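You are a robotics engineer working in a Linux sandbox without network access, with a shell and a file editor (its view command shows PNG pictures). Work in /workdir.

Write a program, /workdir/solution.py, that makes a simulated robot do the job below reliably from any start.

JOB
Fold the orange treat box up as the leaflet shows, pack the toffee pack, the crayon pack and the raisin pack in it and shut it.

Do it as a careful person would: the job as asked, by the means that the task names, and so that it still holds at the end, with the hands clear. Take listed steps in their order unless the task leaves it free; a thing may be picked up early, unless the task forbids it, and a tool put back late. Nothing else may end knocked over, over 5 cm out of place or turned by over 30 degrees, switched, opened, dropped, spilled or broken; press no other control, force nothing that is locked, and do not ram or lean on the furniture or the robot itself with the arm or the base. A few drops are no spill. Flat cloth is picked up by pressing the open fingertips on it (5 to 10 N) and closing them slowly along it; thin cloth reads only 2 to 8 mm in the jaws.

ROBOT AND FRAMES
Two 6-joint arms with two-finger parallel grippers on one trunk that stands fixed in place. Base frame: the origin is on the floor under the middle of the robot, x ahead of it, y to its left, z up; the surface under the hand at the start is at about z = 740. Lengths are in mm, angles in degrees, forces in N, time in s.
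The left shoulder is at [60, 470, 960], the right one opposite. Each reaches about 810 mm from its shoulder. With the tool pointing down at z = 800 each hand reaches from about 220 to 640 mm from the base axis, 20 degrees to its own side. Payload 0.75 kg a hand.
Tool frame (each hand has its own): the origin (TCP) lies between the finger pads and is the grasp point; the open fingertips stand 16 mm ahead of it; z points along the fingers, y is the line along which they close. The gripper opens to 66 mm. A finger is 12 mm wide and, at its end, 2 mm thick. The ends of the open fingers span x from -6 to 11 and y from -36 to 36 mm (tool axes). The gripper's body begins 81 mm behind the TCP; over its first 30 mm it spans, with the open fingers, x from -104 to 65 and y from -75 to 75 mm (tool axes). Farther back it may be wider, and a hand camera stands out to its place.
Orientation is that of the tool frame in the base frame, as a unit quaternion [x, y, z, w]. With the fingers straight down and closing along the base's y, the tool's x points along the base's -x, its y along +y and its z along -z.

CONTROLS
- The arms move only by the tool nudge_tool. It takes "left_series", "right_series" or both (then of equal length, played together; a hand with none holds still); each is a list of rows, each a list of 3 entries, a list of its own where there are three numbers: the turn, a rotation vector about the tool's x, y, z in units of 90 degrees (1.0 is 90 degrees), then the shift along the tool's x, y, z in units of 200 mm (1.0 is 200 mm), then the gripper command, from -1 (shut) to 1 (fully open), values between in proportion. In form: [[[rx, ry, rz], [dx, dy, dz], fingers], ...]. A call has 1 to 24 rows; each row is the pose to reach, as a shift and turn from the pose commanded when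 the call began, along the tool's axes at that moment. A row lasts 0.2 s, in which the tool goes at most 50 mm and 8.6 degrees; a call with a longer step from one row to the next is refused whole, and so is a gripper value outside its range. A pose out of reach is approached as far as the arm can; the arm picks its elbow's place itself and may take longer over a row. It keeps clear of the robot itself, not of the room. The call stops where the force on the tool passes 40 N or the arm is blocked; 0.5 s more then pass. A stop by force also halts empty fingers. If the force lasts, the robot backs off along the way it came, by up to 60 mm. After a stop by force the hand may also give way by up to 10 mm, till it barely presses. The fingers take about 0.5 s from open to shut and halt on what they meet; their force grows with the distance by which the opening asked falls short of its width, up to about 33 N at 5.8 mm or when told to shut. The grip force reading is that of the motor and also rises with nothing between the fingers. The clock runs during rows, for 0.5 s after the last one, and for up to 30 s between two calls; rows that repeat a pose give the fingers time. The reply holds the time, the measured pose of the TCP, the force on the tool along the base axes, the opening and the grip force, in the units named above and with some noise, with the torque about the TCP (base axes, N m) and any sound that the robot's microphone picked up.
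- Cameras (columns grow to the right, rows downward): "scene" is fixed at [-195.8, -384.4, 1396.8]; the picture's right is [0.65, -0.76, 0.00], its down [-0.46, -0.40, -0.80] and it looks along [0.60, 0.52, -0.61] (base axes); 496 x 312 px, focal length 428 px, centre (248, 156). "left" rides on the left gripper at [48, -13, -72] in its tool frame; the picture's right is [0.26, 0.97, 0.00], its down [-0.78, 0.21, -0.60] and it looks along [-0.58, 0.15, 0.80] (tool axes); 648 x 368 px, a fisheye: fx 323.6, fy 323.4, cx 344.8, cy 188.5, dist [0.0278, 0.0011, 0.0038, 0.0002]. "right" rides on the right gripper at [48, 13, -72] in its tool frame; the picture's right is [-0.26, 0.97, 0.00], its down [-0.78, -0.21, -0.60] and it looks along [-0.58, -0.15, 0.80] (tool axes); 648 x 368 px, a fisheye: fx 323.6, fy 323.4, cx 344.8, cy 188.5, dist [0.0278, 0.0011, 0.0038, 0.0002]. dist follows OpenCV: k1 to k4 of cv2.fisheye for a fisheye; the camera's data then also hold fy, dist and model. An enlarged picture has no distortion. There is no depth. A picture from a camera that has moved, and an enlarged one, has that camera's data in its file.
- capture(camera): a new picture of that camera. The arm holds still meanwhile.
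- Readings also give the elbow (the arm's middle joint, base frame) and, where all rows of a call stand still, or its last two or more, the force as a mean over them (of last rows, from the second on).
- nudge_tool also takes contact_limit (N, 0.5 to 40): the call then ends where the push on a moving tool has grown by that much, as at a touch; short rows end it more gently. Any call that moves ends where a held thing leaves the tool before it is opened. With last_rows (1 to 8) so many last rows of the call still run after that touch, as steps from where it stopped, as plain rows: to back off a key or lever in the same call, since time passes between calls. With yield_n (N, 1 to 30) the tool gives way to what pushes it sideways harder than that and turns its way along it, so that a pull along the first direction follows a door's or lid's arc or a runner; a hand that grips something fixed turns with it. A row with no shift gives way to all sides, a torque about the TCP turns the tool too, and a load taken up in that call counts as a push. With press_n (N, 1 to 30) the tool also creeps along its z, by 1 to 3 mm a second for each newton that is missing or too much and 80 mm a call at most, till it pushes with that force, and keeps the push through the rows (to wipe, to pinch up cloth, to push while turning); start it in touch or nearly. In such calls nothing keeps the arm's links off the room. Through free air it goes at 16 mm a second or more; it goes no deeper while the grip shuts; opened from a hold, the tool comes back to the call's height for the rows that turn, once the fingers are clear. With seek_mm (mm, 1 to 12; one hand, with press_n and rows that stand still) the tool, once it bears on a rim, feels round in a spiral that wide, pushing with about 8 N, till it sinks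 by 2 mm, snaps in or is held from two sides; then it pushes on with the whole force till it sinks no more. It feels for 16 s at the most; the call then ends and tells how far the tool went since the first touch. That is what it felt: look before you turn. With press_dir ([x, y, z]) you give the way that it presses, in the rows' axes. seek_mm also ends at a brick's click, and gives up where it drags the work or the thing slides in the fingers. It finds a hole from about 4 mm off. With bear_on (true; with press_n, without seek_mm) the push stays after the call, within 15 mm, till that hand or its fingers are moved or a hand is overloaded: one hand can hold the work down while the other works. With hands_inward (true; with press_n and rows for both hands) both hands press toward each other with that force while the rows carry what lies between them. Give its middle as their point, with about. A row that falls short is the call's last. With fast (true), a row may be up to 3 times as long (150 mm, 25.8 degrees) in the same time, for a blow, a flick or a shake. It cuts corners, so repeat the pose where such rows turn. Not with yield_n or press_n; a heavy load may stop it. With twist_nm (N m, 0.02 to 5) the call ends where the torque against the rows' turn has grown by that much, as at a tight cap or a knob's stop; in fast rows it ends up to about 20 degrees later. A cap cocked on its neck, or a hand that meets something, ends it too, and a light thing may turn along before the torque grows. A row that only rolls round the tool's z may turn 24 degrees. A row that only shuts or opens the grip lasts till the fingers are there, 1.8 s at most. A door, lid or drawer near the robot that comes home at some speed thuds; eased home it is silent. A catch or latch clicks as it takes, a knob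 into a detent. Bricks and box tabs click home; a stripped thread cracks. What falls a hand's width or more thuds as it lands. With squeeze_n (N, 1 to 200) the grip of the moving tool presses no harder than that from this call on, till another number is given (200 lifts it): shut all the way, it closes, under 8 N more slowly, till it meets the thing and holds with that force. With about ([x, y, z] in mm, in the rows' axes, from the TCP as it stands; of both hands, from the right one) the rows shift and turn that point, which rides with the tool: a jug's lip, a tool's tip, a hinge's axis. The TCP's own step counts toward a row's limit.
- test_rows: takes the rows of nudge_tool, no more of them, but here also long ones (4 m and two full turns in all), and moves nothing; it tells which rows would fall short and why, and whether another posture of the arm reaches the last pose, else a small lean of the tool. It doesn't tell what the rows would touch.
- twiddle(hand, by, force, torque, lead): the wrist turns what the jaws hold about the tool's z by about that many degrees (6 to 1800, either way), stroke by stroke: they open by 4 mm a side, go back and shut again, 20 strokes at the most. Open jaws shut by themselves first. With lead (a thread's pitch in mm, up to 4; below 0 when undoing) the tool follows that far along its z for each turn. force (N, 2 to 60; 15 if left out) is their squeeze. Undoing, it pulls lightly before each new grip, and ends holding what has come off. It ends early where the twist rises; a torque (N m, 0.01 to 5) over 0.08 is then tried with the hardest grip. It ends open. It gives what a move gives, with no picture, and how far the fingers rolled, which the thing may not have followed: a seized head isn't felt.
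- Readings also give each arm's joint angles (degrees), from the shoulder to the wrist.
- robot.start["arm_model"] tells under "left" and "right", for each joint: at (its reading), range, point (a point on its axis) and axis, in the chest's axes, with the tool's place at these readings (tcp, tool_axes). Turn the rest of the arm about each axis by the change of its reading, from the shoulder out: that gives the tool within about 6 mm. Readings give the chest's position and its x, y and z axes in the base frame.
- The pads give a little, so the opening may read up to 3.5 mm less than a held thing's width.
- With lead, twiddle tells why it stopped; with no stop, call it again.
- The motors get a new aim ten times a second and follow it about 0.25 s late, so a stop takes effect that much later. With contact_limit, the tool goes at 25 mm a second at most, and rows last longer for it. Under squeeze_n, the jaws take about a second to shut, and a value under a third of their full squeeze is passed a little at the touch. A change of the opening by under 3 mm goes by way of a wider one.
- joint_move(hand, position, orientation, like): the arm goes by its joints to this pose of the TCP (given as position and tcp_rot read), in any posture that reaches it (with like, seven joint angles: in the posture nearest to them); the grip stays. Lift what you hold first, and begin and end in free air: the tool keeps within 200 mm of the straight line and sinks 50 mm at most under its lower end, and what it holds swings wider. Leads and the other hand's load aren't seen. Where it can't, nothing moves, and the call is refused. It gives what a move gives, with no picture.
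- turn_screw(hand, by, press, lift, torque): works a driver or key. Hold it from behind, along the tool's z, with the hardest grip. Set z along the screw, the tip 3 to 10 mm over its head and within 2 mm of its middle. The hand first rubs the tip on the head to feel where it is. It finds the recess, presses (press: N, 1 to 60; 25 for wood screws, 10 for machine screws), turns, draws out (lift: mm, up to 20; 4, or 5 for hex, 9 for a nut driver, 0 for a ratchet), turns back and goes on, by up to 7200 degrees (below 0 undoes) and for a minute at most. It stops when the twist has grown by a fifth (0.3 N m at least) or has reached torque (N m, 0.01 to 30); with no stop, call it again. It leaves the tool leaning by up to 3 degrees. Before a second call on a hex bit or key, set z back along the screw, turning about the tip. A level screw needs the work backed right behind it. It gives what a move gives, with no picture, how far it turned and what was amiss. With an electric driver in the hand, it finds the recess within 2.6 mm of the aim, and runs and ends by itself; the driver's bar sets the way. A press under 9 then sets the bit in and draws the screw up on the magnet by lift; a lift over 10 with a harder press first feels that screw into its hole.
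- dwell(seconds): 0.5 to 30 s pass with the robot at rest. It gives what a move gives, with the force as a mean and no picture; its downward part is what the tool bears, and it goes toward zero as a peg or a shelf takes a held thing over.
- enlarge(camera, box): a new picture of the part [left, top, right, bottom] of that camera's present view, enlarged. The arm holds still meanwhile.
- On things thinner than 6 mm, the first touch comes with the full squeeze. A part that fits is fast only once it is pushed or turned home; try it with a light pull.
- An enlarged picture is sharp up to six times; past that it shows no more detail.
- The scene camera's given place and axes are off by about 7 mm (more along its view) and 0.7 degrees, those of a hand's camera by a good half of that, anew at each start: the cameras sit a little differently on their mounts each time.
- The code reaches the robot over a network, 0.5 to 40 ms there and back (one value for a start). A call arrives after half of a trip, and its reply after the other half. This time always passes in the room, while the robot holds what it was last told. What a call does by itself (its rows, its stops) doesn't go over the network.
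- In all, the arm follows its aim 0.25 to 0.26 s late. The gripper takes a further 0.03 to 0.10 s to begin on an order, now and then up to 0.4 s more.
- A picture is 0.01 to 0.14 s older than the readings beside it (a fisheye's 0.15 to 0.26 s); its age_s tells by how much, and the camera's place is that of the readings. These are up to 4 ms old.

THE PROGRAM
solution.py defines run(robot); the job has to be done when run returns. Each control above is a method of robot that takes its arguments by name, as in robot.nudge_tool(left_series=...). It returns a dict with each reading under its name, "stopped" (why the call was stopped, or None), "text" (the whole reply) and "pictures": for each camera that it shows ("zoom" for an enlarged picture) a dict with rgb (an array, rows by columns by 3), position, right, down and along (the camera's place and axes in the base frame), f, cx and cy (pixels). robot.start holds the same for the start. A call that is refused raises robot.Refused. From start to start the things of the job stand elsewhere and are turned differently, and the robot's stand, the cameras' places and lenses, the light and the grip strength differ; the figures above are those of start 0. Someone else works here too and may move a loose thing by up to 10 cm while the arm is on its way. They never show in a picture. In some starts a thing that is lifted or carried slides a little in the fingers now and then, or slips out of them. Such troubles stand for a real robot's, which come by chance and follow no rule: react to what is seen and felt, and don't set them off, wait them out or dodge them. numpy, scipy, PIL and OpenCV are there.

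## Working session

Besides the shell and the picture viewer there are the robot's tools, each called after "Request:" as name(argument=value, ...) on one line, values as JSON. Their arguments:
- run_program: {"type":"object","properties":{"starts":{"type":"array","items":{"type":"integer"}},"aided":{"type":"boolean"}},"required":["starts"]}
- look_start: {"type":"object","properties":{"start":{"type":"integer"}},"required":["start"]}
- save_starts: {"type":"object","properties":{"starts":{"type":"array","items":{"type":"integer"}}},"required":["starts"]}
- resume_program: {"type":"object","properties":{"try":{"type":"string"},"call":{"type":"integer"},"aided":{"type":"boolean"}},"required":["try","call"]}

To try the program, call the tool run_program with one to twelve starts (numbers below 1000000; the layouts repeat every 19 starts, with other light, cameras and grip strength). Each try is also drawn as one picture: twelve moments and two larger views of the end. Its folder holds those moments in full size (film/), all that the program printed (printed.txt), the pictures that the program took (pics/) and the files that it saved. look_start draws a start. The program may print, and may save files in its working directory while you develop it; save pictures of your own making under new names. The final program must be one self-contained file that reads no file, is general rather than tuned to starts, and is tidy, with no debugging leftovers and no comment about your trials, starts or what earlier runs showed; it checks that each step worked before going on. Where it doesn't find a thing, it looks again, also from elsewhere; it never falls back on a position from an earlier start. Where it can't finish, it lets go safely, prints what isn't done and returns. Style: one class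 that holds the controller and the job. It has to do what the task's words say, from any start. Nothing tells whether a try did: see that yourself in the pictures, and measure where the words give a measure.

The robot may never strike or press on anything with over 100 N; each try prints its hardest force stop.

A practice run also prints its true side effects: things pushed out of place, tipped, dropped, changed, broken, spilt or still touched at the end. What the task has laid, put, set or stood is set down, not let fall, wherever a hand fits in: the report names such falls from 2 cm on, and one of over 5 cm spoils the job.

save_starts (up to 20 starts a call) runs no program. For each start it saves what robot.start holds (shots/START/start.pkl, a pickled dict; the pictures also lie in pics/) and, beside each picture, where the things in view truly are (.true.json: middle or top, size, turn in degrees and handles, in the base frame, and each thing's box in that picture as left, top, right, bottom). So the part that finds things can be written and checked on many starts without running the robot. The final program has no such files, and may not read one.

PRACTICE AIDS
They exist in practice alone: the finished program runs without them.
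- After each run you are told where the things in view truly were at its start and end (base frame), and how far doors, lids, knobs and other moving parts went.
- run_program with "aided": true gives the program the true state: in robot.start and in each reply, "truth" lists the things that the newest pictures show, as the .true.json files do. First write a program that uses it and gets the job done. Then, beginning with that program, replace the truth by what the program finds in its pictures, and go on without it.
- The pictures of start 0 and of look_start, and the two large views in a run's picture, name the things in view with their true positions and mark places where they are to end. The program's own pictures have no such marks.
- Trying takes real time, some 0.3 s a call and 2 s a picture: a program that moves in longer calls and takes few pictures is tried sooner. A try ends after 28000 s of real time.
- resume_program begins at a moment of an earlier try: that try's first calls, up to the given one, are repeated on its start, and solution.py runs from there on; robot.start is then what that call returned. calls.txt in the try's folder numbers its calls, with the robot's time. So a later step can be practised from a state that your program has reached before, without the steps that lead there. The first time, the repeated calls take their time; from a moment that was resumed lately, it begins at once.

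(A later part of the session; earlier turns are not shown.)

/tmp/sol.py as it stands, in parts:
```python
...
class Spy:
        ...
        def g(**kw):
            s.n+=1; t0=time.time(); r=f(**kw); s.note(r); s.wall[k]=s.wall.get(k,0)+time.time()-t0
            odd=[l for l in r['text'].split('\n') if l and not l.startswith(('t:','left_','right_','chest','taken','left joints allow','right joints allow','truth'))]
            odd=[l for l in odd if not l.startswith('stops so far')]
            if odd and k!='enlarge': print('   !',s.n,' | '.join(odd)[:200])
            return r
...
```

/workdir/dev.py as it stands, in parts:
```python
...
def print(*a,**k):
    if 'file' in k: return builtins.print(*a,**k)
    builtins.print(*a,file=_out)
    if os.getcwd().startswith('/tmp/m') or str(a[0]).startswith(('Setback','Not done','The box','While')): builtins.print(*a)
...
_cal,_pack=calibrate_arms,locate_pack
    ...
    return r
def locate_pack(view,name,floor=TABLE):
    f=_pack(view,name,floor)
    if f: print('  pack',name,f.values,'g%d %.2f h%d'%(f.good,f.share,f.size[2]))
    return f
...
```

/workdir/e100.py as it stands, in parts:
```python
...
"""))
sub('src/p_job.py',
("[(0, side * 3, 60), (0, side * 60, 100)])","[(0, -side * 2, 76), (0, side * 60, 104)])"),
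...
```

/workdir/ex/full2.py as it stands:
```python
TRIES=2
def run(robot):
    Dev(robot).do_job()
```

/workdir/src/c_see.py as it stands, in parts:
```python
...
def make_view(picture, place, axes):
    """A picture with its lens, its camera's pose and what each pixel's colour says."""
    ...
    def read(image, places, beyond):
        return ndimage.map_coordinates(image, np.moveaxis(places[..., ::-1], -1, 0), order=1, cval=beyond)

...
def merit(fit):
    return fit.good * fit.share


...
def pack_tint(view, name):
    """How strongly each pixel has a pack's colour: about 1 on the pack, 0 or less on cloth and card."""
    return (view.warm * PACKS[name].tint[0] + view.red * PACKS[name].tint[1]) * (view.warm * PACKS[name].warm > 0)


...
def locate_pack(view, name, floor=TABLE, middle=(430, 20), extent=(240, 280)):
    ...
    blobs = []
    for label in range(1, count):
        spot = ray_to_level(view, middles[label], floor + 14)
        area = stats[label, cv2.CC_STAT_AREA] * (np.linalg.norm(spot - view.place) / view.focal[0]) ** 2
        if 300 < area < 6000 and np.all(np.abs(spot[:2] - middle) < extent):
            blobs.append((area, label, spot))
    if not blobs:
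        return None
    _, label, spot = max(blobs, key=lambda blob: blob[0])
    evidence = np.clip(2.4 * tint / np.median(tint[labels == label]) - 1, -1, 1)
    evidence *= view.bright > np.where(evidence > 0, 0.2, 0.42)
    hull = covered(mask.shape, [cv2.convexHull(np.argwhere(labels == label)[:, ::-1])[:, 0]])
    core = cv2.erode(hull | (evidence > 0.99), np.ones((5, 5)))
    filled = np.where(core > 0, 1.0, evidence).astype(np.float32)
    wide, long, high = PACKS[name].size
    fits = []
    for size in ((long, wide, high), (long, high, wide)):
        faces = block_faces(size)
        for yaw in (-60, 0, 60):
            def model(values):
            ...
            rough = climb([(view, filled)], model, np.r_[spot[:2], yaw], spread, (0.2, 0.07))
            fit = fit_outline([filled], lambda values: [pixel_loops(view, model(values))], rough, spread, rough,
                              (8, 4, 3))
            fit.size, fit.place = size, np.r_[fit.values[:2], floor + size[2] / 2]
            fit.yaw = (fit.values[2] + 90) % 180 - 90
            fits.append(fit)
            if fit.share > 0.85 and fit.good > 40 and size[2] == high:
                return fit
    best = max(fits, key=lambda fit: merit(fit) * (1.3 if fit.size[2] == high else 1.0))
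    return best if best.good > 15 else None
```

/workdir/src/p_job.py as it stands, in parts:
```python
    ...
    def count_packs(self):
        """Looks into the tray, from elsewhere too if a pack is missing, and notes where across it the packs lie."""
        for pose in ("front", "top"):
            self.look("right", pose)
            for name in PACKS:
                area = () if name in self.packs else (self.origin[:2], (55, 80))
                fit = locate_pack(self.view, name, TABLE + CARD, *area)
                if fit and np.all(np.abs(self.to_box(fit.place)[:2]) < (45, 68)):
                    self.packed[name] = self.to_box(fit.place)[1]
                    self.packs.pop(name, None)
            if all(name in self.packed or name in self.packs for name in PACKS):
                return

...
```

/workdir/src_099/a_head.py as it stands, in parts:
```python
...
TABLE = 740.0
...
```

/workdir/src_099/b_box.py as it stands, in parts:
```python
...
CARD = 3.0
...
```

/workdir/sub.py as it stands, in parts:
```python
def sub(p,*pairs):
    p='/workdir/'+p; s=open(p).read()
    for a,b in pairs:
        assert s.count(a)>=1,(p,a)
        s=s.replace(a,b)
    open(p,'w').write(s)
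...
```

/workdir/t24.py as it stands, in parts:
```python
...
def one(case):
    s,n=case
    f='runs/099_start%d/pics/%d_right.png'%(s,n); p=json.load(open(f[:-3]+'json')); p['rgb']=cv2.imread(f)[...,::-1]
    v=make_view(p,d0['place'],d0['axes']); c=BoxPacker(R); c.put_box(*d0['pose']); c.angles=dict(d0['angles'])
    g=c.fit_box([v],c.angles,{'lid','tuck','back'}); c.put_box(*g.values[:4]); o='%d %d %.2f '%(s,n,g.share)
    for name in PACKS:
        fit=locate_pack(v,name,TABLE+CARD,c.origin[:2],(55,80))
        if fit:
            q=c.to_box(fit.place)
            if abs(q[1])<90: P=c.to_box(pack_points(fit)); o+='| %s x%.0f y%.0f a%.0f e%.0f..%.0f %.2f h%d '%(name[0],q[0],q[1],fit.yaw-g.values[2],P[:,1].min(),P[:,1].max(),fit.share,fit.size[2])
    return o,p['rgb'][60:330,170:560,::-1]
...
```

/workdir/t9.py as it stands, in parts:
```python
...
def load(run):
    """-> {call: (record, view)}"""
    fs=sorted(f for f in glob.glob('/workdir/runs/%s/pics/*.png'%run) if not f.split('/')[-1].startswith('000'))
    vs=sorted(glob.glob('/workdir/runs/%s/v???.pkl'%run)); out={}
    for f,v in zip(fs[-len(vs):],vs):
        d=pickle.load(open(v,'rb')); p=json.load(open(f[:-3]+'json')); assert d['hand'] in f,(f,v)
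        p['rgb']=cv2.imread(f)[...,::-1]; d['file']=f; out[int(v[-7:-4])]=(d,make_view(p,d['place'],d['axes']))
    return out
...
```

```bash
cd /workdir && sed -n '/^def pack_tint/,/^def locate_pack/p' src/c_see.py; cat > t28.py <<'E'
exec(open('t9.py').read().split("if __name__")[0])
d0,v0=load('092_start120')[349]; ims=[]
for s,n in ((1003,471),(1003,449),(1008,420),(1000,468),(1002,403),(1005,389)):
    f='runs/099_start%d/pics/%d_right.png'%(s,n); p=json.load(open(f[:-3]+'json')); p['rgb']=cv2.imread(f)[...,::-1]
    v=make_view(p,d0['place'],d0['axes']); t=pack_tint(v,'crayon'); g=lambda a:cv2.cvtColor(np.clip(a*255,0,255).astype(np.uint8),cv2.COLOR_GRAY2BGR)
    m=(t>0.6); m[:, :330]=0; m[130:]=0; m[:,450:]=0; print(s,n,np.percentile(v.bright[m],[10,50,90]).round(2).tolist(),np.percentile(t[m],[10,50,90]).round(2).tolist(),m.sum())
    ims.append(np.vstack([a[0:130,250:470] for a in (p['rgb'][...,::-1],g(t/2),g((t>0.4)&(v.bright>0.3)))]))
cv2.imwrite('v/a.png',np.hstack(ims))
E
rm -f v/a.png; python3 t28.py
```

```text
def pack_tint(view, name):
    """How strongly each pixel has a pack's colour: about 1 on the pack, 0 or less on cloth and card."""
    return (view.warm * PACKS[name].tint[0] + view.red * PACKS[name].tint[1]) * (view.warm * PACKS[name].warm > 0)


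def ray_to_level(view, pixel, z):
    """The point at a height that a pixel shows."""
    flat = (pixel - view.centre) / view.focal
    angle = radius = np.linalg.norm(flat) + 1e-9
    for _ in range(5):
        angle = radius / np.polyval(view.bend, angle ** 2)
    way = view.axes @ np.r_[flat / radius * np.sin(angle), np.cos(angle)]
    return view.place + way * (z - view.place[2]) / min(way[2], -1e-3)


def locate_pack(view, name, floor=TABLE, middle=(430, 20), extent=(240, 280)):
1003 471 [0.54, 0.7, 0.79] [0.73, 0.97, 1.13] 1634
1003 449 [0.7, 0.77, 0.83] [0.73, 0.92, 1.11] 1518
1008 420 [0.63, 0.73, 0.79] [0.76, 0.99, 1.11] 1462
1000 468 [0.7, 0.78, 0.86] [0.71, 0.95, 1.1] 1515
1002 403 [0.63, 0.7, 0.76] [0.72, 0.99, 1.09] 1515
1005 389 [0.68, 0.76, 0.83] [0.75, 1.04, 1.16] 1574
```

View /workdir/v/a.png

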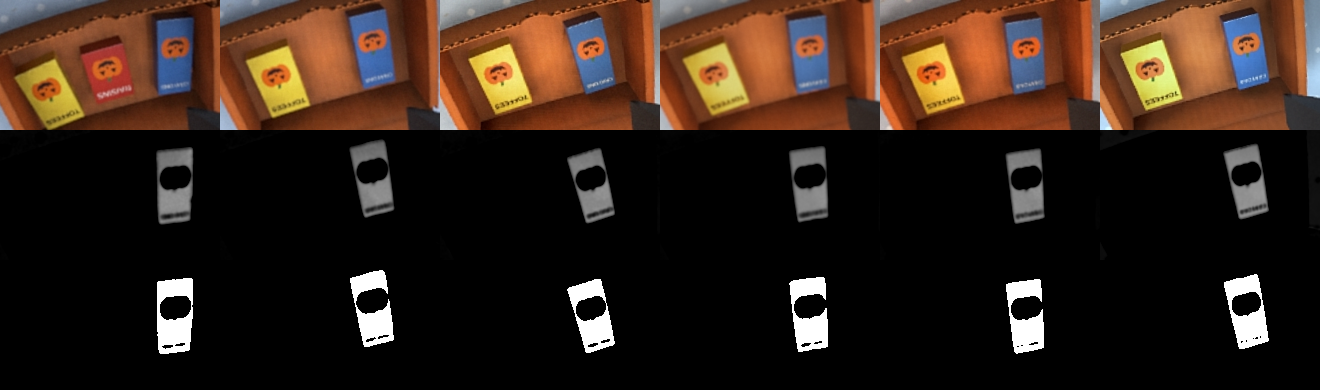

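```bash
cd /workdir && cp src/c_see.py /tmp/c_see_old.py && cat > e101.py <<'E'
from sub import sub
sub('src/c_see.py',
("""    _, label, spot = max(blobs, key=lambda blob: blob[0])
    evidence = np.clip(2.4 * tint / np.median(tint[labels == label]) - 1, -1, 1)
""","""    largest = max(blobs, key=lambda blob: blob[0])[2]
    _, parts, spots = zip(*(blob for blob in blobs if np.linalg.norm(blob[2] - largest) < 50))
    patch, spot = np.isin(labels, parts), np.mean(spots, 0)
    evidence = np.clip(2.4 * tint / np.median(tint[patch]) - 1, -1, 1)
"""),
("np.argwhere(labels == label)","np.argwhere(patch)"))
sub('dev.py',("def locate_pack(view,name,floor=TABLE):","def locate_pack(view,name,floor=TABLE,*area):"))
E
python3 e101.py; sed -n 80,92p dev.py | cut -c1-200; python3 t24.py | sed -E 's/ e[-0-9.]+//g; s/ h1[78]//g; s/\| [tr] [^|]*//g' | paste - - - | cut -c1-190; grep -n "def locate_pack\|locate_pack" mock*.py ma 2>/dev/null
```

```text
_cal,_pack=calibrate_arms,locate_pack
def calibrate_arms(arms,sightings,mounts,blank):
    r=_cal(arms,sightings,mounts,blank); print('  cal',r[0],'miss',r[2],'good',[f.good for _,_,f in sightings])
    for h in HANDS: print('   ',h,r[1][h],'fingers',mounts[h].values[:3],mounts[h].good)
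    return r
def locate_pack(view,name,floor=TABLE,*area):
    f=_pack(view,name,floor)
    if f: print('  pack',name,f.values,'g%d %.2f h%d'%(f.good,f.share,f.size[2]))
    return f
def resume(robot,state,first=None):
    c=Dev(robot,state); first=first or os.path.basename(state)[:-4]; all_steps=c.steps()
    k=[st.__name__ for _,st in all_steps].index(first); Dev.steps=lambda s:all_steps[k:]; c.do_job()
def auto(robot):
1000 447 0.97 | c x14 y39 a-5 0.43 	1000 468 0.95 | c x12 y39 a-5 0.50 	1000 490 0.98 | c x10 y57 a-14 0.67 
1001 405 0.81 | c x3 y43 a1 0.58 	1001 427 0.83 | c x3 y41 a1 0.56 	1001 448 0.87 | c x-5 y48 a-4 0.43 
1002 381 0.85 | c x14 y39 a-3 0.51 	1002 403 0.85 | c x15 y38 a-4 0.43 	1002 425 0.78 | c x7 y53 a-10 0.64 
1003 427 0.78 | c x-2 y43 a0 0.53 	1003 449 0.76 | c x3 y41 a1 0.59 	1003 471 0.77 
1003 478 0.80 	1005 367 0.81 | c x9 y45 a1 1.00 	1005 389 0.76 | c x8 y44 a1 1.00 
1005 409 0.74 | c x11 y58 a-1 0.53 	1006 401 0.74 	1006 441 0.67 | c x13 y-44 a-1 0.60 
1006 463 0.77 | c x15 y-56 a6 0.67 	1007 457 0.70 | c x-4 y43 a0 0.54 	1007 479 0.99 | c x3 y48 a1 0.68 
1007 500 0.72 | c x10 y65 a-0 0.79 	1008 398 0.89 | c x6 y41 a8 0.60 	1008 420 0.89 | c x5 y40 a8 0.60 
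1008 442 0.85 | c x-0 y40 a7 0.59 	1009 385 0.96 | c x4 y45 a-4 0.46 	1009 407 0.88 | c x-15 y46 a-4 0.63 
1009 429 0.87 | c x1 y55 a-1 0.69 	1010 405 0.80 | c x11 y45 a0 0.63 	1010 427 0.82 | c x11 y45 a-0 0.61 
1010 468 0.93 | c x6 y50 a-2 0.84 	1011 425 0.90 | c x7 y43 a2 0.63 	1011 447 0.67 | c x10 y48 a-0 0.60 
1011 469 0.89 | c x9 y58 a-0 0.81 		
```

```bash
cd /workdir && cat > e102.py <<'E'
from sub import sub
sub('src/c_see.py',
("""    best = max(fits, key=lambda fit: merit(fit) * (1.3 if fit.size[2] == high else 1.0))
    return best if best.good > 15 else None
""","""    return max(fits, key=lambda fit: merit(fit) * (1.3 if fit.size[2] == high else 1.0))
"""))
sub('src/p_job.py',
("""                area = () if name in self.packs else (self.origin[:2], (55, 80))
                fit = locate_pack(self.view, name, TABLE + CARD, *area)
                if fit and np.all(""","""                laid_in = name not in self.packs
                fit = locate_pack(self.view, name, TABLE + CARD, *((self.origin[:2], (55, 80)) if laid_in else ()))
                if fit and (laid_in or fit.good > 15) and np.all("""))
sub('dev.py',("f=_pack(view,name,floor)","f=_pack(view,name,floor,*area)"))
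E
python3 e102.py; sed -i "s/%.2f h%d '%(name\[0\]/%.2f h%d g%d '%(name[0]/; s/fit.share,fit.size\[2\])/fit.share,fit.size[2],fit.good)/" t24.py; python3 t24.py | grep -E '^(1003|1001|1009)'; awk 'length>120' src/*.py
```

```text
1001 405 0.81 | c x3 y43 a1 e27..58 0.58 h17 g62 
1001 427 0.83 | c x3 y41 a1 e26..57 0.56 h17 g60 | t x-1 y-42 a3 e-62..-23 0.80 h18 g121 
1001 448 0.87 | c x-5 y48 a-4 e30..65 0.43 h17 g37 | t x-4 y-56 a-0 e-75..-38 0.85 h18 g115 | r x1 y-7 a1 e-24..11 0.92 h18 g134 
1003 427 0.78 | c x-2 y43 a0 e28..58 0.53 h17 g47 
1003 449 0.76 | c x3 y41 a1 e26..57 0.59 h17 g37 | t x10 y-44 a2 e-63..-25 0.93 h18 g97 
1003 471 0.77 | c x7 y60 a-3 e43..77 0.80 h17 g8 | t x12 y-52 a8 e-74..-30 0.92 h18 g70 | r x2 y0 a2 e-17..18 0.93 h18 g120 
1003 478 0.80 | c x2 y60 a-15 e37..84 0.43 h17 g10 | t x11 y-53 a7 e-75..-32 0.88 h18 g70 | r x0 y-2 a1 e-20..15 0.86 h18 g110 
1009 385 0.96 | c x4 y45 a-4 e28..62 0.46 h17 g51 
1009 407 0.88 | c x-15 y46 a-4 e29..63 0.63 h17 g51 | t x9 y-43 a-1 e-62..-25 0.81 h18 g121 
1009 429 0.87 | c x1 y55 a-1 e40..71 0.69 h17 g46 | t x11 y-53 a6 e-74..-32 0.65 h18 g68 | r x5 y0 a-0 e-17..17 0.80 h18 g121 
```

```bash
cd /workdir && ./b ex/full2.py && time ./ma 3 7 12 15 2>&1 | grep -v -E 'crank_wall|room [4567]$' | cut -c1-170 | tail -30
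```

```text
== 3 0 mock ok t=864 travel=368 calls=428 pics=53
== 7 0 mock ok t=845 travel=361 calls=417 pics=52
== 12 0 mock ok t=846 travel=360 calls=417 pics=52
== 15 0 mock ok t=832 travel=357 calls=406 pics=51
real	1m4.597s
user	2m3.741s
sys	0m0.684s
```

```bash
cd /workdir && ./b && python3 -m pyflakes solution.py; rm -rf src_100 && cp -r src src_100 && grep -c . solution.py && tail -5 solution.py
```

```text
1492
        print("Not done: %s." % undone if undone else "The box is folded, packed and shut.")


def run(robot):
    BoxPacker(robot).do_job()
python3.13: No module named pyflakes
```

Request:
run_program(starts=[1012,1013,1014,1015,1016,1017,1018,1019,1020,1021,1022,1023])

```text
start 1012: the program ran to its end; ended at 953 s after 498 calls; force stops 0; side effects: none; picture: runs/100_start1012/film.png
truly, at the start (base frame, mm): orange treat box middle [399.0, 89.0, 741.0], turned -88.0 degrees; toffee pack middle [337.0, -168.0, 749.0], turned -99.0 degrees; orange treat box inside top [403.0, 89.0, 743.0], turned -88.0 degrees; crayon pack middle [540.0, -110.0, 748.0], turned -93.0 degrees; raisin pack middle [519.0, -186.0, 749.0], turned -90.0 degrees; orange treat box right inner wall middle [405.0, -74.0, 741.0], turned to 0.0 degrees (shut 90.0, open 0.0); orange treat box right wall top middle [404.0, -47.0, 741.0], turned to -0.0 degrees (shut 90.0, open 0.0); orange treat box front wall middle [323.0, 86.0, 741.0], turned to 0.0 degrees (shut 90.0, open 0.0); orange treat box right outer wall middle [403.0, -19.0, 741.0], turned to -0.0 degrees (shut 90.0, open 0.0); orange treat box left front ear middle [321.0, 188.0, 741.0], turned to -0.0 degrees (shut 90.0, open 0.0); orange treat box right front ear middle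 [328.0, -16.0, 741.0], turned to -0.0 degrees (shut 90.0, open 0.0); orange treat box left outer wall middle [395.0, 197.0, 741.0], turned to -0.0 degrees (shut 90.0, open 0.0); orange treat box left wall top middle [394.0, 224.0, 741.0], turned to -0.0 degrees (shut 90.0, open 0.0); orange treat box right back ear middle [477.0, -11.0, 741.0], turned to 0.0 degrees (shut 90.0, open 0.0); orange treat box back wall middle [475.0, 91.0, 741.0], turned to -0.0 degrees (shut 90.0, open 0.0); orange treat box left inner wall middle [393.0, 251.0, 741.0], turned to 0.0 degrees (shut 90.0, open 0.0)
truly, at the end (base frame, mm): orange treat box inside top [386.0, 71.0, 743.0], turned -88.0 degrees; handle tip middle [359.0, 342.0, 746.0], turned 0.0 degrees; orange treat box left wall top middle [380.0, 151.0, 791.0], turned to 83.3 degrees (shut 90.0, open 0.0); orange treat box left front ear middle [348.0, 150.0, 767.0], turned to 89.4 degrees (shut 90.0, open 0.0); orange treat box left outer wall middle [380.0, 154.0, 766.0], turned to 89.4 degrees (shut 90.0, open 0.0); orange treat box left inner wall middle [380.0, 147.0, 768.0], turned to 95.8 degrees (shut 90.0, open 0.0); orange treat box left lid wing middle [380.0, 143.0, 771.0], turned to 88.7 degrees (shut 90.0, open 0.0); tipped twine middle [470.0, 366.0, 742.0]; orange treat box right wall top middle [384.0, -10.0, 791.0], turned to 84.0 degrees (shut 90.0, open 0.0); orange treat box lid middle [382.0, 71.0, 788.0], turned to 91.1 degrees (shut 90.0, open 0.0); orange treat box right front ear middle [352.0, -10.0, 767.0], turned to 89.5 degrees (shut 90.0, open 0.0); orange treat box right outer wall middle [385.0, -13.0, 766.0], turned to 89.4 degrees (shut 90.0, open 0.0); orange treat box right inner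 wall middle [384.0, -6.0, 767.0], turned to 95.1 degrees (shut 90.0, open 0.0); orange treat box right lid wing middle [384.0, -2.0, 771.0], turned to 88.7 degrees (shut 90.0, open 0.0); orange treat box front wall middle [328.0, 69.0, 765.0], turned to 83.0 degrees (shut 90.0, open 0.0); orange treat box tuck flap middle [333.0, 69.0, 765.0], turned to 88.2 degrees (shut 90.0, open 0.0)
truly, parts that move: orange treat box right inner wall turns from 90 (shut) to 0 (open) degrees: 0 at the start, 0 to 110.5 on the way, 95.1 at the end; orange treat box right wall top turns from 90 (shut) to 0 (open) degrees: -0 at the start, -0 to 97.1 on the way, 84 at the end; orange treat box front wall turns from 90 (shut) to 0 (open) degrees: 0 at the start, 0 to 146 on the way, 83 at the end; orange treat box right outer wall turns from 90 (shut) to 0 (open) degrees: -0 at the start, -0.1 to 91.5 on the way, 89.4 at the end; orange treat box left front ear turns from 90 (shut) to 0 (open) degrees: -0 at the start, -36.8 to 157.8 on the way, 89.4 at the end; orange treat box right front ear turns from 90 (shut) to 0 (open) degrees: -0 at the start, -27 to 160.9 on the way, 89.5 at the end; orange treat box left outer wall turns from 90 (shut) to 0 (open) degrees: -0 at the start, -0.1 to 90.3 on the way, 89.4 at the end; orange treat box left wall top turns from 90 (shut) to 0 (open) degrees: -0 at the start, -0.6 to 97.8 on the way, 83.3 at the end
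The box is folded, packed and shut.

start 1013: the program ran to its end; ended at 984 s after 515 calls; force stops 0; side effects: none; picture: runs/100_start1013/film.png
truly, at the start (base frame, mm): orange treat box middle [328.0, 157.0, 741.0], turned -78.0 degrees; toffee pack middle [278.0, -51.0, 749.0], turned -117.0 degrees; orange treat box inside top [332.0, 158.0, 743.0], turned -78.0 degrees; crayon pack middle [499.0, -18.0, 748.0], turned -91.0 degrees; raisin pack middle [533.0, -128.0, 749.0], turned -53.0 degrees; orange treat box right inner wall middle [362.0, -2.0, 741.0], turned to 0.0 degrees (shut 90.0, open 0.0); orange treat box right wall top middle [357.0, 24.0, 741.0], turned to -0.0 degrees (shut 90.0, open 0.0); orange treat box right outer wall middle [351.0, 51.0, 741.0], turned to -0.0 degrees (shut 90.0, open 0.0); orange treat box right front ear middle [277.0, 41.0, 741.0], turned to -0.0 degrees (shut 90.0, open 0.0); orange treat box right back ear middle [423.0, 73.0, 741.0], turned to 0.0 degrees (shut 90.0, open 0.0); orange treat box front wall middle [254.0, 141.0, 741.0], turned to 0.0 degrees (shut 90.0, open 0.0); orange treat box right lid wing middle [495.0, 101.0, 741.0], turned to 0.0 degrees (shut 90.0, open 0.0); orange treat box back wall middle [403.0, 173.0, 741.0], turned to -0.0 degrees (shut 90.0, open 0.0); orange treat box left outer wall middle [305.0, 262.0, 741.0], turned to -0.0 degrees (shut 90.0, open 0.0); orange treat box left front ear middle [234.0, 241.0, 741.0], turned to -0.0 degrees (shut 90.0, open 0.0); orange treat box left back ear middle [380.0, 272.0, 741.0], turned to 0.0 degrees (shut 90.0, open 0.0)
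truly, at the end (base frame, mm): orange treat box inside top [390.0, 80.0, 743.0], turned -88.0 degrees; orange treat box left wall top middle [384.0, 160.0, 791.0], turned to 81.9 degrees (shut 90.0, open 0.0); handle tip middle [309.0, 392.0, 746.0], turned 0.0 degrees; orange treat box left front ear middle [351.0, 159.0, 767.0], turned to 89.4 degrees (shut 90.0, open 0.0); orange treat box left outer wall middle [383.0, 164.0, 766.0], turned to 89.5 degrees (shut 90.0, open 0.0); orange treat box left inner wall middle [384.0, 157.0, 768.0], turned to 97.2 degrees (shut 90.0, open 0.0); orange treat box left lid wing middle [384.0, 153.0, 771.0], turned to 88.7 degrees (shut 90.0, open 0.0); tipped twine middle [420.0, 416.0, 742.0]; mug middle [597.0, -330.0, 927.0], turned -160.0 degrees; orange treat box right wall top middle [389.0, 0.0, 791.0], turned to 83.3 degrees (shut 90.0, open 0.0); orange treat box lid middle [387.0, 80.0, 788.0], turned to 91.1 degrees (shut 90.0, open 0.0); ball of twine middle [559.0, 382.0, 776.0], turned -99.0 degrees; eyelet bucket middle [360.0, 565.0, 812.0], turned 147.0 degrees; orange treat box right front ear middle [357.0, -1.0, 767.0], turned to 89.5 degrees (shut 90.0, open 0.0); orange treat box right outer wall middle [389.0, -3.0, 766.0], turned to 89.4 degrees (shut 90.0, open 0.0); orange treat box front wall middle [332.0, 78.0, 765.0], turned to 82.9 degrees (shut 90.0, open 0.0)
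truly, parts that move: orange treat box right inner wall turns from 90 (shut) to 0 (open) degrees: 0 at the start, 0 to 110.1 on the way, 95.8 at the end; orange treat box right wall top turns from 90 (shut) to 0 (open) degrees: -0 at the start, -0 to 96.8 on the way, 83.3 at the end; orange treat box right outer wall turns from 90 (shut) to 0 (open) degrees: -0 at the start, -0.1 to 90.8 on the way, 89.4 at the end; orange treat box right front ear turns from 90 (shut) to 0 (open) degrees: -0 at the start, -27.1 to 159.7 on the way, 89.5 at the end; orange treat box right back ear turns from 90 (shut) to 0 (open) degrees: 0 at the start, -25.5 to 161.8 on the way, 89.4 at the end; orange treat box front wall turns from 90 (shut) to 0 (open) degrees: 0 at the start, -0.1 to 146 on the way, 82.9 at the end; orange treat box right lid wing turns from 90 (shut) to 0 (open) degrees: 0 at the start, 0 to 146.9 on the way, 88.7 at the end; orange treat box back wall turns from 90 (shut) to 0 (open) degrees: -0 at the start, -0.1 to 92.7 on the way, 91.6 at the end
The box is folded, packed and shut.

start 1014: the program ran to its end; ended at 1012 s after 539 calls; force stops 0; side effects: none; picture: runs/100_start1014/film.png
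truly, at the start (base frame, mm): orange treat box middle [365.0, 108.0, 741.0], turned -109.0 degrees; toffee pack middle [254.0, -112.0, 749.0], turned -90.0 degrees; orange treat box inside top [369.0, 107.0, 743.0], turned -109.0 degrees; crayon pack middle [421.0, -116.0, 748.0], turned -88.0 degrees; raisin pack middle [532.0, -90.0, 749.0], turned -81.0 degrees; orange treat box right inner wall middle [313.0, -46.0, 741.0], turned to 0.0 degrees (shut 90.0, open 0.0); orange treat box front wall middle [294.0, 133.0, 741.0], turned to 0.0 degrees (shut 90.0, open 0.0); orange treat box right wall top middle [322.0, -20.0, 741.0], turned to -0.0 degrees (shut 90.0, open 0.0); orange treat box right outer wall middle [331.0, 6.0, 741.0], turned to -0.0 degrees (shut 90.0, open 0.0); orange treat box back wall middle [438.0, 84.0, 741.0], turned to -0.0 degrees (shut 90.0, open 0.0); orange treat box right back ear middle [403.0, -12.0, 741.0], turned to 0.0 degrees (shut 90.0, open 0.0); orange treat box right front ear middle [262.0, 36.0, 741.0], turned to -0.0 degrees (shut 90.0, open 0.0); orange treat box left front ear middle [328.0, 229.0, 741.0], turned to -0.0 degrees (shut 90.0, open 0.0); orange treat box left outer wall middle [400.0, 210.0, 741.0], turned to -0.0 degrees (shut 90.0, open 0.0); orange treat box left wall top middle [409.0, 237.0, 741.0], turned to -0.0 degrees (shut 90.0, open 0.0); orange treat box left back ear middle [469.0, 181.0, 741.0], turned to 0.0 degrees (shut 90.0, open 0.0)
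truly, at the end (base frame, mm): orange treat box inside top [394.0, 70.0, 743.0], turned -89.0 degrees; orange treat box left wall top middle [388.0, 150.0, 791.0], turned to 82.6 degrees (shut 90.0, open 0.0); orange treat box left front ear middle [356.0, 149.0, 767.0], turned to 89.4 degrees (shut 90.0, open 0.0); orange treat box left outer wall middle [388.0, 154.0, 766.0], turned to 89.4 degrees (shut 90.0, open 0.0); orange treat box left inner wall middle [388.0, 147.0, 768.0], turned to 96.5 degrees (shut 90.0, open 0.0); orange treat box left lid wing middle [388.0, 143.0, 771.0], turned to 88.7 degrees (shut 90.0, open 0.0); mug middle [597.0, -330.0, 927.0], turned -160.0 degrees; orange treat box right wall top middle [392.0, -10.0, 791.0], turned to 82.4 degrees (shut 90.0, open 0.0); orange treat box right front ear middle [360.0, -11.0, 767.0], turned to 89.4 degrees (shut 90.0, open 0.0); orange treat box lid middle [390.0, 70.0, 788.0], turned to 91.1 degrees (shut 90.0, open 0.0); orange treat box right outer wall middle [392.0, -13.0, 766.0], turned to 89.4 degrees (shut 90.0, open 0.0); eyelet bucket middle [360.0, 565.0, 812.0], turned 147.0 degrees; orange treat box right inner wall middle [392.0, -6.0, 768.0], turned to 96.7 degrees (shut 90.0, open 0.0); orange treat box right lid wing middle [392.0, -2.0, 771.0], turned to 88.7 degrees (shut 90.0, open 0.0); orange treat box front wall middle [336.0, 69.0, 765.0], turned to 82.9 degrees (shut 90.0, open 0.0); orange treat box tuck flap middle [341.0, 69.0, 765.0], turned to 88.2 degrees (shut 90.0, open 0.0)
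truly, parts that move: orange treat box right inner wall turns from 90 (shut) to 0 (open) degrees: 0 at the start, 0 to 110.1 on the way, 96.7 at the end; orange treat box front wall turns from 90 (shut) to 0 (open) degrees: 0 at the start, 0 to 146 on the way, 82.9 at the end; orange treat box right wall top turns from 90 (shut) to 0 (open) degrees: -0 at the start, -0 to 97.5 on the way, 82.4 at the end; orange treat box right outer wall turns from 90 (shut) to 0 (open) degrees: -0 at the start, -2.3 to 91.3 on the way, 89.4 at the end; orange treat box back wall turns from 90 (shut) to 0 (open) degrees: -0 at the start, -0 to 92.6 on the way, 91.6 at the end; orange treat box right back ear turns from 90 (shut) to 0 (open) degrees: 0 at the start, -23.5 to 164 on the way, 89.4 at the end; orange treat box right front ear turns from 90 (shut) to 0 (open) degrees: -0 at the start, -23.6 to 156.4 on the way, 89.4 at the end; orange treat box left front ear turns from 90 (shut) to 0 (open) degrees: -0 at the start, -38 to 158.2 on the way, 89.4 at the end
Setback while packing: the crayon pack is not in the fingers.
The box is folded, packed and shut.

start 1015: the program ran to its end; ended at 982 s after 524 calls; force stops 0; side effects: none; picture: runs/100_start1015/film.png
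truly, at the start (base frame, mm): orange treat box middle [352.0, 73.0, 741.0], turned -120.0 degrees; toffee pack middle [312.0, -162.0, 749.0], turned -100.0 degrees; orange treat box inside top [355.0, 71.0, 743.0], turned -120.0 degrees; crayon pack middle [414.0, -150.0, 748.0], turned -97.0 degrees; raisin pack middle [518.0, -164.0, 749.0], turned -94.0 degrees; orange treat box right lid wing middle [439.0, -80.0, 741.0], turned to 0.0 degrees (shut 90.0, open 0.0); orange treat box right back ear middle [366.0, -53.0, 741.0], turned to 0.0 degrees (shut 90.0, open 0.0); mug middle [597.0, -330.0, 927.0], turned -160.0 degrees; orange treat box right inner wall middle [271.0, -68.0, 741.0], turned to 0.0 degrees (shut 90.0, open 0.0); orange treat box right wall top middle [284.0, -45.0, 741.0], turned to -0.0 degrees (shut 90.0, open 0.0); orange treat box right outer wall middle [298.0, -21.0, 741.0], turned to -0.0 degrees (shut 90.0, open 0.0); orange treat box front wall middle [286.0, 111.0, 741.0], turned to 0.0 degrees (shut 90.0, open 0.0); orange treat box right front ear middle [236.0, 22.0, 741.0], turned to -0.0 degrees (shut 90.0, open 0.0); orange treat box lid middle [482.0, -2.0, 741.0], turned to -0.0 degrees (shut 90.0, open 0.0); orange treat box back wall middle [418.0, 35.0, 741.0], turned to -0.0 degrees (shut 90.0, open 0.0); orange treat box tuck flap middle [543.0, -37.0, 741.0], turned to -0.0 degrees (shut 90.0, open 0.0)
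truly, at the end (base frame, mm): orange treat box inside top [395.0, 73.0, 743.0], turned -89.0 degrees; orange treat box left wall top middle [389.0, 153.0, 791.0], turned to 84.1 degrees (shut 90.0, open 0.0); orange treat box left front ear middle [357.0, 153.0, 767.0], turned to 89.4 degrees (shut 90.0, open 0.0); orange treat box left outer wall middle [389.0, 157.0, 766.0], turned to 89.4 degrees (shut 90.0, open 0.0); orange treat box left inner wall middle [389.0, 150.0, 767.0], turned to 95.0 degrees (shut 90.0, open 0.0); orange treat box left lid wing middle [389.0, 146.0, 771.0], turned to 88.7 degrees (shut 90.0, open 0.0); mug middle [597.0, -330.0, 927.0], turned -160.0 degrees; orange treat box right wall top middle [393.0, -7.0, 791.0], turned to 83.5 degrees (shut 90.0, open 0.0); ball of twine middle [573.0, 308.0, 776.0], turned -68.0 degrees; orange treat box lid middle [391.0, 73.0, 788.0], turned to 91.1 degrees (shut 90.0, open 0.0); orange treat box right front ear middle [361.0, -8.0, 767.0], turned to 89.4 degrees (shut 90.0, open 0.0); orange treat box right outer wall middle [393.0, -10.0, 766.0], turned to 89.4 degrees (shut 90.0, open 0.0); orange treat box right inner wall middle [393.0, -3.0, 768.0], turned to 95.6 degrees (shut 90.0, open 0.0); orange treat box right lid wing middle [393.0, 1.0, 771.0], turned to 88.7 degrees (shut 90.0, open 0.0); orange treat box front wall middle [337.0, 72.0, 765.0], turned to 83.0 degrees (shut 90.0, open 0.0); orange treat box tuck flap middle [342.0, 72.0, 765.0], turned to 88.2 degrees (shut 90.0, open 0.0)
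truly, parts that move: orange treat box right lid wing turns from 90 (shut) to 0 (open) degrees: 0 at the start, -4.1 to 147.1 on the way, 88.7 at the end; orange treat box right back ear turns from 90 (shut) to 0 (open) degrees: 0 at the start, -20 to 163.8 on the way, 89.4 at the end; orange treat box right inner wall turns from 90 (shut) to 0 (open) degrees: 0 at the start, 0 to 110.3 on the way, 95.6 at the end; orange treat box right wall top turns from 90 (shut) to 0 (open) degrees: -0 at the start, -0 to 96.2 on the way, 83.5 at the end; orange treat box right outer wall turns from 90 (shut) to 0 (open) degrees: -0 at the start, -0.3 to 91.5 on the way, 89.4 at the end; orange treat box front wall turns from 90 (shut) to 0 (open) degrees: 0 at the start, 0 to 146.1 on the way, 83 at the end; orange treat box right front ear turns from 90 (shut) to 0 (open) degrees: -0 at the start, -24.8 to 160.9 on the way, 89.4 at the end; orange treat box lid turns from 90 (shut) to 0 (open) degrees: -0 at the start, -6.1 to 91.1 on the way, 91.1 at the end
Setback while packing: the toffee pack is not in the fingers.
The box is folded, packed and shut.

start 1016: the program ran to its end; ended at 982 s after 528 calls; force stops 0; side effects: none; picture: runs/100_start1016/film.png
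truly, at the start (base frame, mm): orange treat box middle [369.0, 139.0, 741.0], turned -105.0 degrees; toffee pack middle [252.0, -88.0, 749.0], turned -97.0 degrees; orange treat box inside top [373.0, 138.0, 743.0], turned -105.0 degrees; crayon pack middle [417.0, -76.0, 748.0], turned -103.0 degrees; raisin pack middle [502.0, -163.0, 749.0], turned -93.0 degrees; orange treat box front wall middle [296.0, 159.0, 741.0], turned to 0.0 degrees (shut 90.0, open 0.0); orange treat box right inner wall middle [325.0, -18.0, 741.0], turned to 0.0 degrees (shut 90.0, open 0.0); orange treat box right front ear middle [270.0, 60.0, 741.0], turned to -0.0 degrees (shut 90.0, open 0.0); orange treat box right outer wall middle [340.0, 35.0, 741.0], turned to -0.0 degrees (shut 90.0, open 0.0); orange treat box left front ear middle [324.0, 257.0, 741.0], turned to -0.0 degrees (shut 90.0, open 0.0); orange treat box back wall middle [442.0, 119.0, 741.0], turned to -0.0 degrees (shut 90.0, open 0.0); orange treat box left outer wall middle [397.0, 243.0, 741.0], turned to -0.0 degrees (shut 90.0, open 0.0); orange treat box right wall top middle [333.0, 8.0, 741.0], turned to -0.0 degrees (shut 90.0, open 0.0); orange treat box left wall top middle [405.0, 270.0, 741.0], turned to -0.0 degrees (shut 90.0, open 0.0); orange treat box right back ear middle [413.0, 21.0, 741.0], turned to 0.0 degrees (shut 90.0, open 0.0); orange treat box left back ear middle [468.0, 217.0, 741.0], turned to 0.0 degrees (shut 90.0, open 0.0)
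truly, at the end (base frame, mm): orange treat box inside top [392.0, 80.0, 743.0], turned -88.0 degrees; orange treat box left wall top middle [385.0, 160.0, 791.0], turned to 82.8 degrees (shut 90.0, open 0.0); handle tip middle [309.0, 392.0, 746.0], turned 0.0 degrees; orange treat box left front ear middle [352.0, 158.0, 767.0], turned to 89.7 degrees (shut 90.0, open 0.0); orange treat box left outer wall middle [384.0, 163.0, 766.0], turned to 89.4 degrees (shut 90.0, open 0.0); orange treat box left inner wall middle [385.0, 156.0, 768.0], turned to 96.3 degrees (shut 90.0, open 0.0); orange treat box left lid wing middle [385.0, 152.0, 771.0], turned to 88.7 degrees (shut 90.0, open 0.0); handle tip middle [309.0, 440.0, 746.0], turned 0.0 degrees; tipped twine middle [420.0, 416.0, 742.0]; mug middle [597.0, -330.0, 927.0], turned -160.0 degrees; orange treat box right wall top middle [391.0, 0.0, 791.0], turned to 82.2 degrees (shut 90.0, open 0.0); orange treat box lid middle [388.0, 80.0, 788.0], turned to 91.1 degrees (shut 90.0, open 0.0); ball of twine middle [564.0, 310.0, 776.0], turned -56.0 degrees; eyelet bucket middle [360.0, 565.0, 812.0], turned 147.0 degrees; orange treat box right front ear middle [359.0, -1.0, 767.0], turned to 89.6 degrees (shut 90.0, open 0.0); orange treat box front wall middle [333.0, 78.0, 765.0], turned to 82.7 degrees (shut 90.0, open 0.0)
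truly, parts that move: orange treat box front wall turns from 90 (shut) to 0 (open) degrees: 0 at the start, -0.1 to 146.4 on the way, 82.7 at the end; orange treat box right inner wall turns from 90 (shut) to 0 (open) degrees: 0 at the start, 0 to 111.1 on the way, 96.8 at the end; orange treat box right front ear turns from 90 (shut) to 0 (open) degrees: -0 at the start, -28.6 to 151.3 on the way, 89.6 at the end; orange treat box right outer wall turns from 90 (shut) to 0 (open) degrees: -0 at the start, -0.2 to 91.2 on the way, 89.4 at the end; orange treat box left front ear turns from 90 (shut) to 0 (open) degrees: -0 at the start, -38 to 155.2 on the way, 89.7 at the end; orange treat box back wall turns from 90 (shut) to 0 (open) degrees: -0 at the start, -0 to 92.6 on the way, 91.6 at the end; orange treat box left outer wall turns from 90 (shut) to 0 (open) degrees: -0 at the start, -0.5 to 90 on the way, 89.4 at the end; orange treat box right wall top turns from 90 (shut) to 0 (open) degrees: -0 at the start, -0 to 94 on the way, 82.2 at the end
The box is folded, packed and shut.

start 1017: the program ran to its end; ended at 991 s after 520 calls; force stops 0; side effects: none; picture: runs/100_start1017/film.png
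truly, at the start (base frame, mm): orange treat box middle [360.0, 168.0, 741.0], turned -98.0 degrees; toffee pack middle [399.0, -58.0, 749.0], turned -65.0 degrees; orange treat box inside top [364.0, 167.0, 743.0], turned -98.0 degrees; crayon pack middle [266.0, -131.0, 748.0], turned -116.0 degrees; raisin pack middle [449.0, -165.0, 749.0], turned -70.0 degrees; orange treat box left back ear middle [448.0, 259.0, 741.0], turned to 0.0 degrees (shut 90.0, open 0.0); orange treat box left outer wall middle [375.0, 275.0, 741.0], turned to -0.0 degrees (shut 90.0, open 0.0); orange treat box left wall top middle [378.0, 302.0, 741.0], turned to -0.0 degrees (shut 90.0, open 0.0); orange treat box left inner wall middle [382.0, 329.0, 741.0], turned to 0.0 degrees (shut 90.0, open 0.0); orange treat box back wall middle [436.0, 158.0, 741.0], turned to -0.0 degrees (shut 90.0, open 0.0); orange treat box left lid wing middle [523.0, 236.0, 741.0], turned to 0.0 degrees (shut 90.0, open 0.0); orange treat box right inner wall middle [339.0, 6.0, 741.0], turned to 0.0 degrees (shut 90.0, open 0.0); orange treat box left front ear middle [300.0, 279.0, 741.0], turned to -0.0 degrees (shut 90.0, open 0.0); orange treat box right wall top middle [342.0, 33.0, 741.0], turned to -0.0 degrees (shut 90.0, open 0.0); orange treat box lid middle [510.0, 148.0, 741.0], turned to -0.0 degrees (shut 90.0, open 0.0); tipped twine middle [420.0, 416.0, 742.0]
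truly, at the end (base frame, mm): orange treat box inside top [397.0, 88.0, 743.0], turned -87.0 degrees; orange treat box left wall top middle [389.0, 168.0, 791.0], turned to 87.2 degrees (shut 90.0, open 0.0); handle tip middle [309.0, 392.0, 746.0], turned 0.0 degrees; orange treat box left front ear middle [357.0, 166.0, 767.0], turned to 89.4 degrees (shut 90.0, open 0.0); orange treat box left outer wall middle [389.0, 171.0, 766.0], turned to 89.4 degrees (shut 90.0, open 0.0); orange treat box left lid wing middle [389.0, 160.0, 772.0], turned to 88.6 degrees (shut 90.0, open 0.0); orange treat box left inner wall middle [390.0, 164.0, 767.0], turned to 91.9 degrees (shut 90.0, open 0.0); handle tip middle [309.0, 440.0, 746.0], turned 0.0 degrees; tipped twine middle [420.0, 416.0, 742.0]; mug middle [597.0, -330.0, 927.0], turned -160.0 degrees; orange treat box lid middle [394.0, 87.0, 790.0], turned to 89.1 degrees (shut 90.0, open 0.0); orange treat box right wall top middle [397.0, 7.0, 791.0], turned to 87.0 degrees (shut 90.0, open 0.0); orange treat box tuck flap middle [344.0, 85.0, 768.0], turned to 89.8 degrees (shut 90.0, open 0.0); orange treat box front wall middle [339.0, 85.0, 766.0], turned to 83.4 degrees (shut 90.0, open 0.0); eyelet bucket middle [360.0, 565.0, 812.0], turned 147.0 degrees; orange treat box right front ear middle [365.0, 6.0, 767.0], turned to 89.4 degrees (shut 90.0, open 0.0)
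truly, parts that move: orange treat box left back ear turns from 90 (shut) to 0 (open) degrees: 0 at the start, -39.4 to 157.2 on the way, 89.4 at the end; orange treat box left outer wall turns from 90 (shut) to 0 (open) degrees: -0 at the start, -0.1 to 90.4 on the way, 89.4 at the end; orange treat box left wall top turns from 90 (shut) to 0 (open) degrees: -0 at the start, -0.6 to 97.9 on the way, 87.2 at the end; orange treat box left inner wall turns from 90 (shut) to 0 (open) degrees: 0 at the start, 0 to 110.3 on the way, 91.9 at the end; orange treat box back wall turns from 90 (shut) to 0 (open) degrees: -0 at the start, -0 to 92.6 on the way, 91.6 at the end; orange treat box left lid wing turns from 90 (shut) to 0 (open) degrees: 0 at the start, -12.9 to 145.8 on the way, 88.6 at the end; orange treat box right inner wall turns from 90 (shut) to 0 (open) degrees: 0 at the start, 0 to 108.5 on the way, 92.1 at the end; orange treat box left front ear turns from 90 (shut) to 0 (open) degrees: -0 at the start, -37.7 to 159.3 on the way, 89.4 at the end
The box is folded, packed and shut.

start 1018: the program ran to its end; ended at 1017 s after 544 calls; force stops 0; side effects: none; picture: runs/100_start1018/film.png
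truly, at the start (base frame, mm): orange treat box middle [286.0, 144.0, 741.0], turned -75.0 degrees; toffee pack middle [308.0, -170.0, 749.0], turned -78.0 degrees; orange treat box inside top [290.0, 145.0, 743.0], turned -75.0 degrees; crayon pack middle [485.0, -4.0, 748.0], turned -99.0 degrees; raisin pack middle [398.0, -101.0, 749.0], turned -114.0 degrees; orange treat box left lid wing middle [410.0, 269.0, 741.0], turned to 0.0 degrees (shut 90.0, open 0.0); orange treat box lid middle [432.0, 182.0, 741.0], turned to -0.0 degrees (shut 90.0, open 0.0); orange treat box tuck flap middle [500.0, 200.0, 741.0], turned to -0.0 degrees (shut 90.0, open 0.0); orange treat box left back ear middle [333.0, 262.0, 741.0], turned to 0.0 degrees (shut 90.0, open 0.0); orange treat box back wall middle [360.0, 164.0, 741.0], turned to -0.0 degrees (shut 90.0, open 0.0); ball of twine middle [596.0, 368.0, 776.0], turned -56.0 degrees; tipped twine middle [420.0, 416.0, 742.0]; orange treat box right inner wall middle [327.0, -13.0, 741.0], turned to 0.0 degrees (shut 90.0, open 0.0); orange treat box right lid wing middle [455.0, 96.0, 741.0], turned to 0.0 degrees (shut 90.0, open 0.0); orange treat box right wall top middle [320.0, 13.0, 741.0], turned to -0.0 degrees (shut 90.0, open 0.0); handle tip middle [309.0, 392.0, 746.0], turned 0.0 degrees
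truly, at the end (base frame, mm): orange treat box inside top [386.0, 75.0, 743.0], turned -89.0 degrees; handle tip middle [309.0, 392.0, 746.0], turned 0.0 degrees; orange treat box left wall top middle [380.0, 155.0, 791.0], turned to 82.9 degrees (shut 90.0, open 0.0); orange treat box left front ear middle [348.0, 154.0, 767.0], turned to 89.4 degrees (shut 90.0, open 0.0); orange treat box left outer wall middle [380.0, 158.0, 766.0], turned to 89.4 degrees (shut 90.0, open 0.0); orange treat box left inner wall middle [380.0, 151.0, 768.0], turned to 96.2 degrees (shut 90.0, open 0.0); orange treat box left lid wing middle [380.0, 147.0, 771.0], turned to 88.7 degrees (shut 90.0, open 0.0); mug middle [597.0, -330.0, 927.0], turned -160.0 degrees; orange treat box right wall top middle [383.0, -5.0, 791.0], turned to 82.6 degrees (shut 90.0, open 0.0); orange treat box lid middle [382.0, 75.0, 788.0], turned to 91.1 degrees (shut 90.0, open 0.0); eyelet bucket middle [360.0, 565.0, 812.0], turned 147.0 degrees; orange treat box right front ear middle [351.0, -6.0, 767.0], turned to 89.4 degrees (shut 90.0, open 0.0); orange treat box right outer wall middle [383.0, -9.0, 766.0], turned to 89.4 degrees (shut 90.0, open 0.0); orange treat box right inner wall middle [383.0, -2.0, 768.0], turned to 96.5 degrees (shut 90.0, open 0.0); orange treat box right lid wing middle [383.0, 3.0, 771.0], turned to 88.7 degrees (shut 90.0, open 0.0); orange treat box front wall middle [327.0, 74.0, 765.0], turned to 83.0 degrees (shut 90.0, open 0.0)
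truly, parts that move: orange treat box left lid wing turns from 90 (shut) to 0 (open) degrees: 0 at the start, -0.2 to 146.3 on the way, 88.7 at the end; orange treat box lid turns from 90 (shut) to 0 (open) degrees: -0 at the start, -6.3 to 91.1 on the way, 91.1 at the end; orange treat box tuck flap turns from 90 (shut) to 0 (open) degrees: -0 at the start, -27.7 to 112.9 on the way, 88.2 at the end; orange treat box left back ear turns from 90 (shut) to 0 (open) degrees: 0 at the start, -39.8 to 157.5 on the way, 89.4 at the end; orange treat box back wall turns from 90 (shut) to 0 (open) degrees: -0 at the start, -0 to 92.6 on the way, 91.6 at the end; orange treat box right inner wall turns from 90 (shut) to 0 (open) degrees: 0 at the start, 0 to 110.9 on the way, 96.5 at the end; orange treat box right lid wing turns from 90 (shut) to 0 (open) degrees: 0 at the start, -0.2 to 146.9 on the way, 88.7 at the end; orange treat box right wall top turns from 90 (shut) to 0 (open) degrees: -0 at the start, -0 to 97.3 on the way, 82.6 at the end
Setback while laying it out: the crayon pack is not in the fingers.
The box is folded, packed and shut.

start 1019: the program ran to its end; ended at 994 s after 530 calls; force stops 0; side effects: none; picture: runs/100_start1019/film.png
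truly, at the start (base frame, mm): orange treat box middle [370.0, 160.0, 741.0], turned -121.0 degrees; toffee pack middle [265.0, -41.0, 749.0], turned -109.0 degrees; orange treat box inside top [374.0, 158.0, 743.0], turned -121.0 degrees; crayon pack middle [376.0, -33.0, 748.0], turned -120.0 degrees; raisin pack middle [449.0, -144.0, 749.0], turned -105.0 degrees; orange treat box front wall middle [305.0, 199.0, 741.0], turned to 0.0 degrees (shut 90.0, open 0.0); orange treat box right front ear middle [254.0, 111.0, 741.0], turned to -0.0 degrees (shut 90.0, open 0.0); orange treat box right outer wall middle [315.0, 67.0, 741.0], turned to -0.0 degrees (shut 90.0, open 0.0); orange treat box right wall top middle [300.0, 43.0, 741.0], turned to -0.0 degrees (shut 90.0, open 0.0); orange treat box back wall middle [436.0, 120.0, 741.0], turned to -0.0 degrees (shut 90.0, open 0.0); orange treat box right back ear middle [381.0, 34.0, 741.0], turned to 0.0 degrees (shut 90.0, open 0.0); orange treat box right inner wall middle [286.0, 20.0, 741.0], turned to 0.0 degrees (shut 90.0, open 0.0); orange treat box left front ear middle [359.0, 286.0, 741.0], turned to -0.0 degrees (shut 90.0, open 0.0); orange treat box left outer wall middle [426.0, 252.0, 741.0], turned to -0.0 degrees (shut 90.0, open 0.0); orange treat box left wall top middle [440.0, 276.0, 741.0], turned to -0.0 degrees (shut 90.0, open 0.0); orange treat box left back ear middle [487.0, 209.0, 741.0], turned to 0.0 degrees (shut 90.0, open 0.0)
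truly, at the end (base frame, mm): orange treat box middle [382.0, 77.0, 741.0], turned -88.0 degrees; orange treat box inside top [386.0, 77.0, 743.0], turned -88.0 degrees; orange treat box left wall top middle [380.0, 157.0, 791.0], turned to 85.1 degrees (shut 90.0, open 0.0); handle tip middle [309.0, 392.0, 746.0], turned 0.0 degrees; orange treat box left front ear middle [347.0, 156.0, 767.0], turned to 89.4 degrees (shut 90.0, open 0.0); orange treat box left outer wall middle [380.0, 161.0, 766.0], turned to 89.4 degrees (shut 90.0, open 0.0); orange treat box left lid wing middle [380.0, 149.0, 771.0], turned to 88.7 degrees (shut 90.0, open 0.0); orange treat box left inner wall middle [380.0, 153.0, 767.0], turned to 94.0 degrees (shut 90.0, open 0.0); tipped twine middle [420.0, 416.0, 742.0]; mug middle [597.0, -330.0, 927.0], turned -160.0 degrees; orange treat box right wall top middle [385.0, -3.0, 791.0], turned to 83.7 degrees (shut 90.0, open 0.0); ball of twine middle [572.0, 298.0, 776.0], turned -93.0 degrees; orange treat box lid middle [383.0, 77.0, 788.0], turned to 91.1 degrees (shut 90.0, open 0.0); eyelet bucket middle [360.0, 565.0, 812.0], turned 147.0 degrees; orange treat box right front ear middle [353.0, -4.0, 767.0], turned to 89.4 degrees (shut 90.0, open 0.0); orange treat box right outer wall middle [385.0, -6.0, 766.0], turned to 89.4 degrees (shut 90.0, open 0.0)
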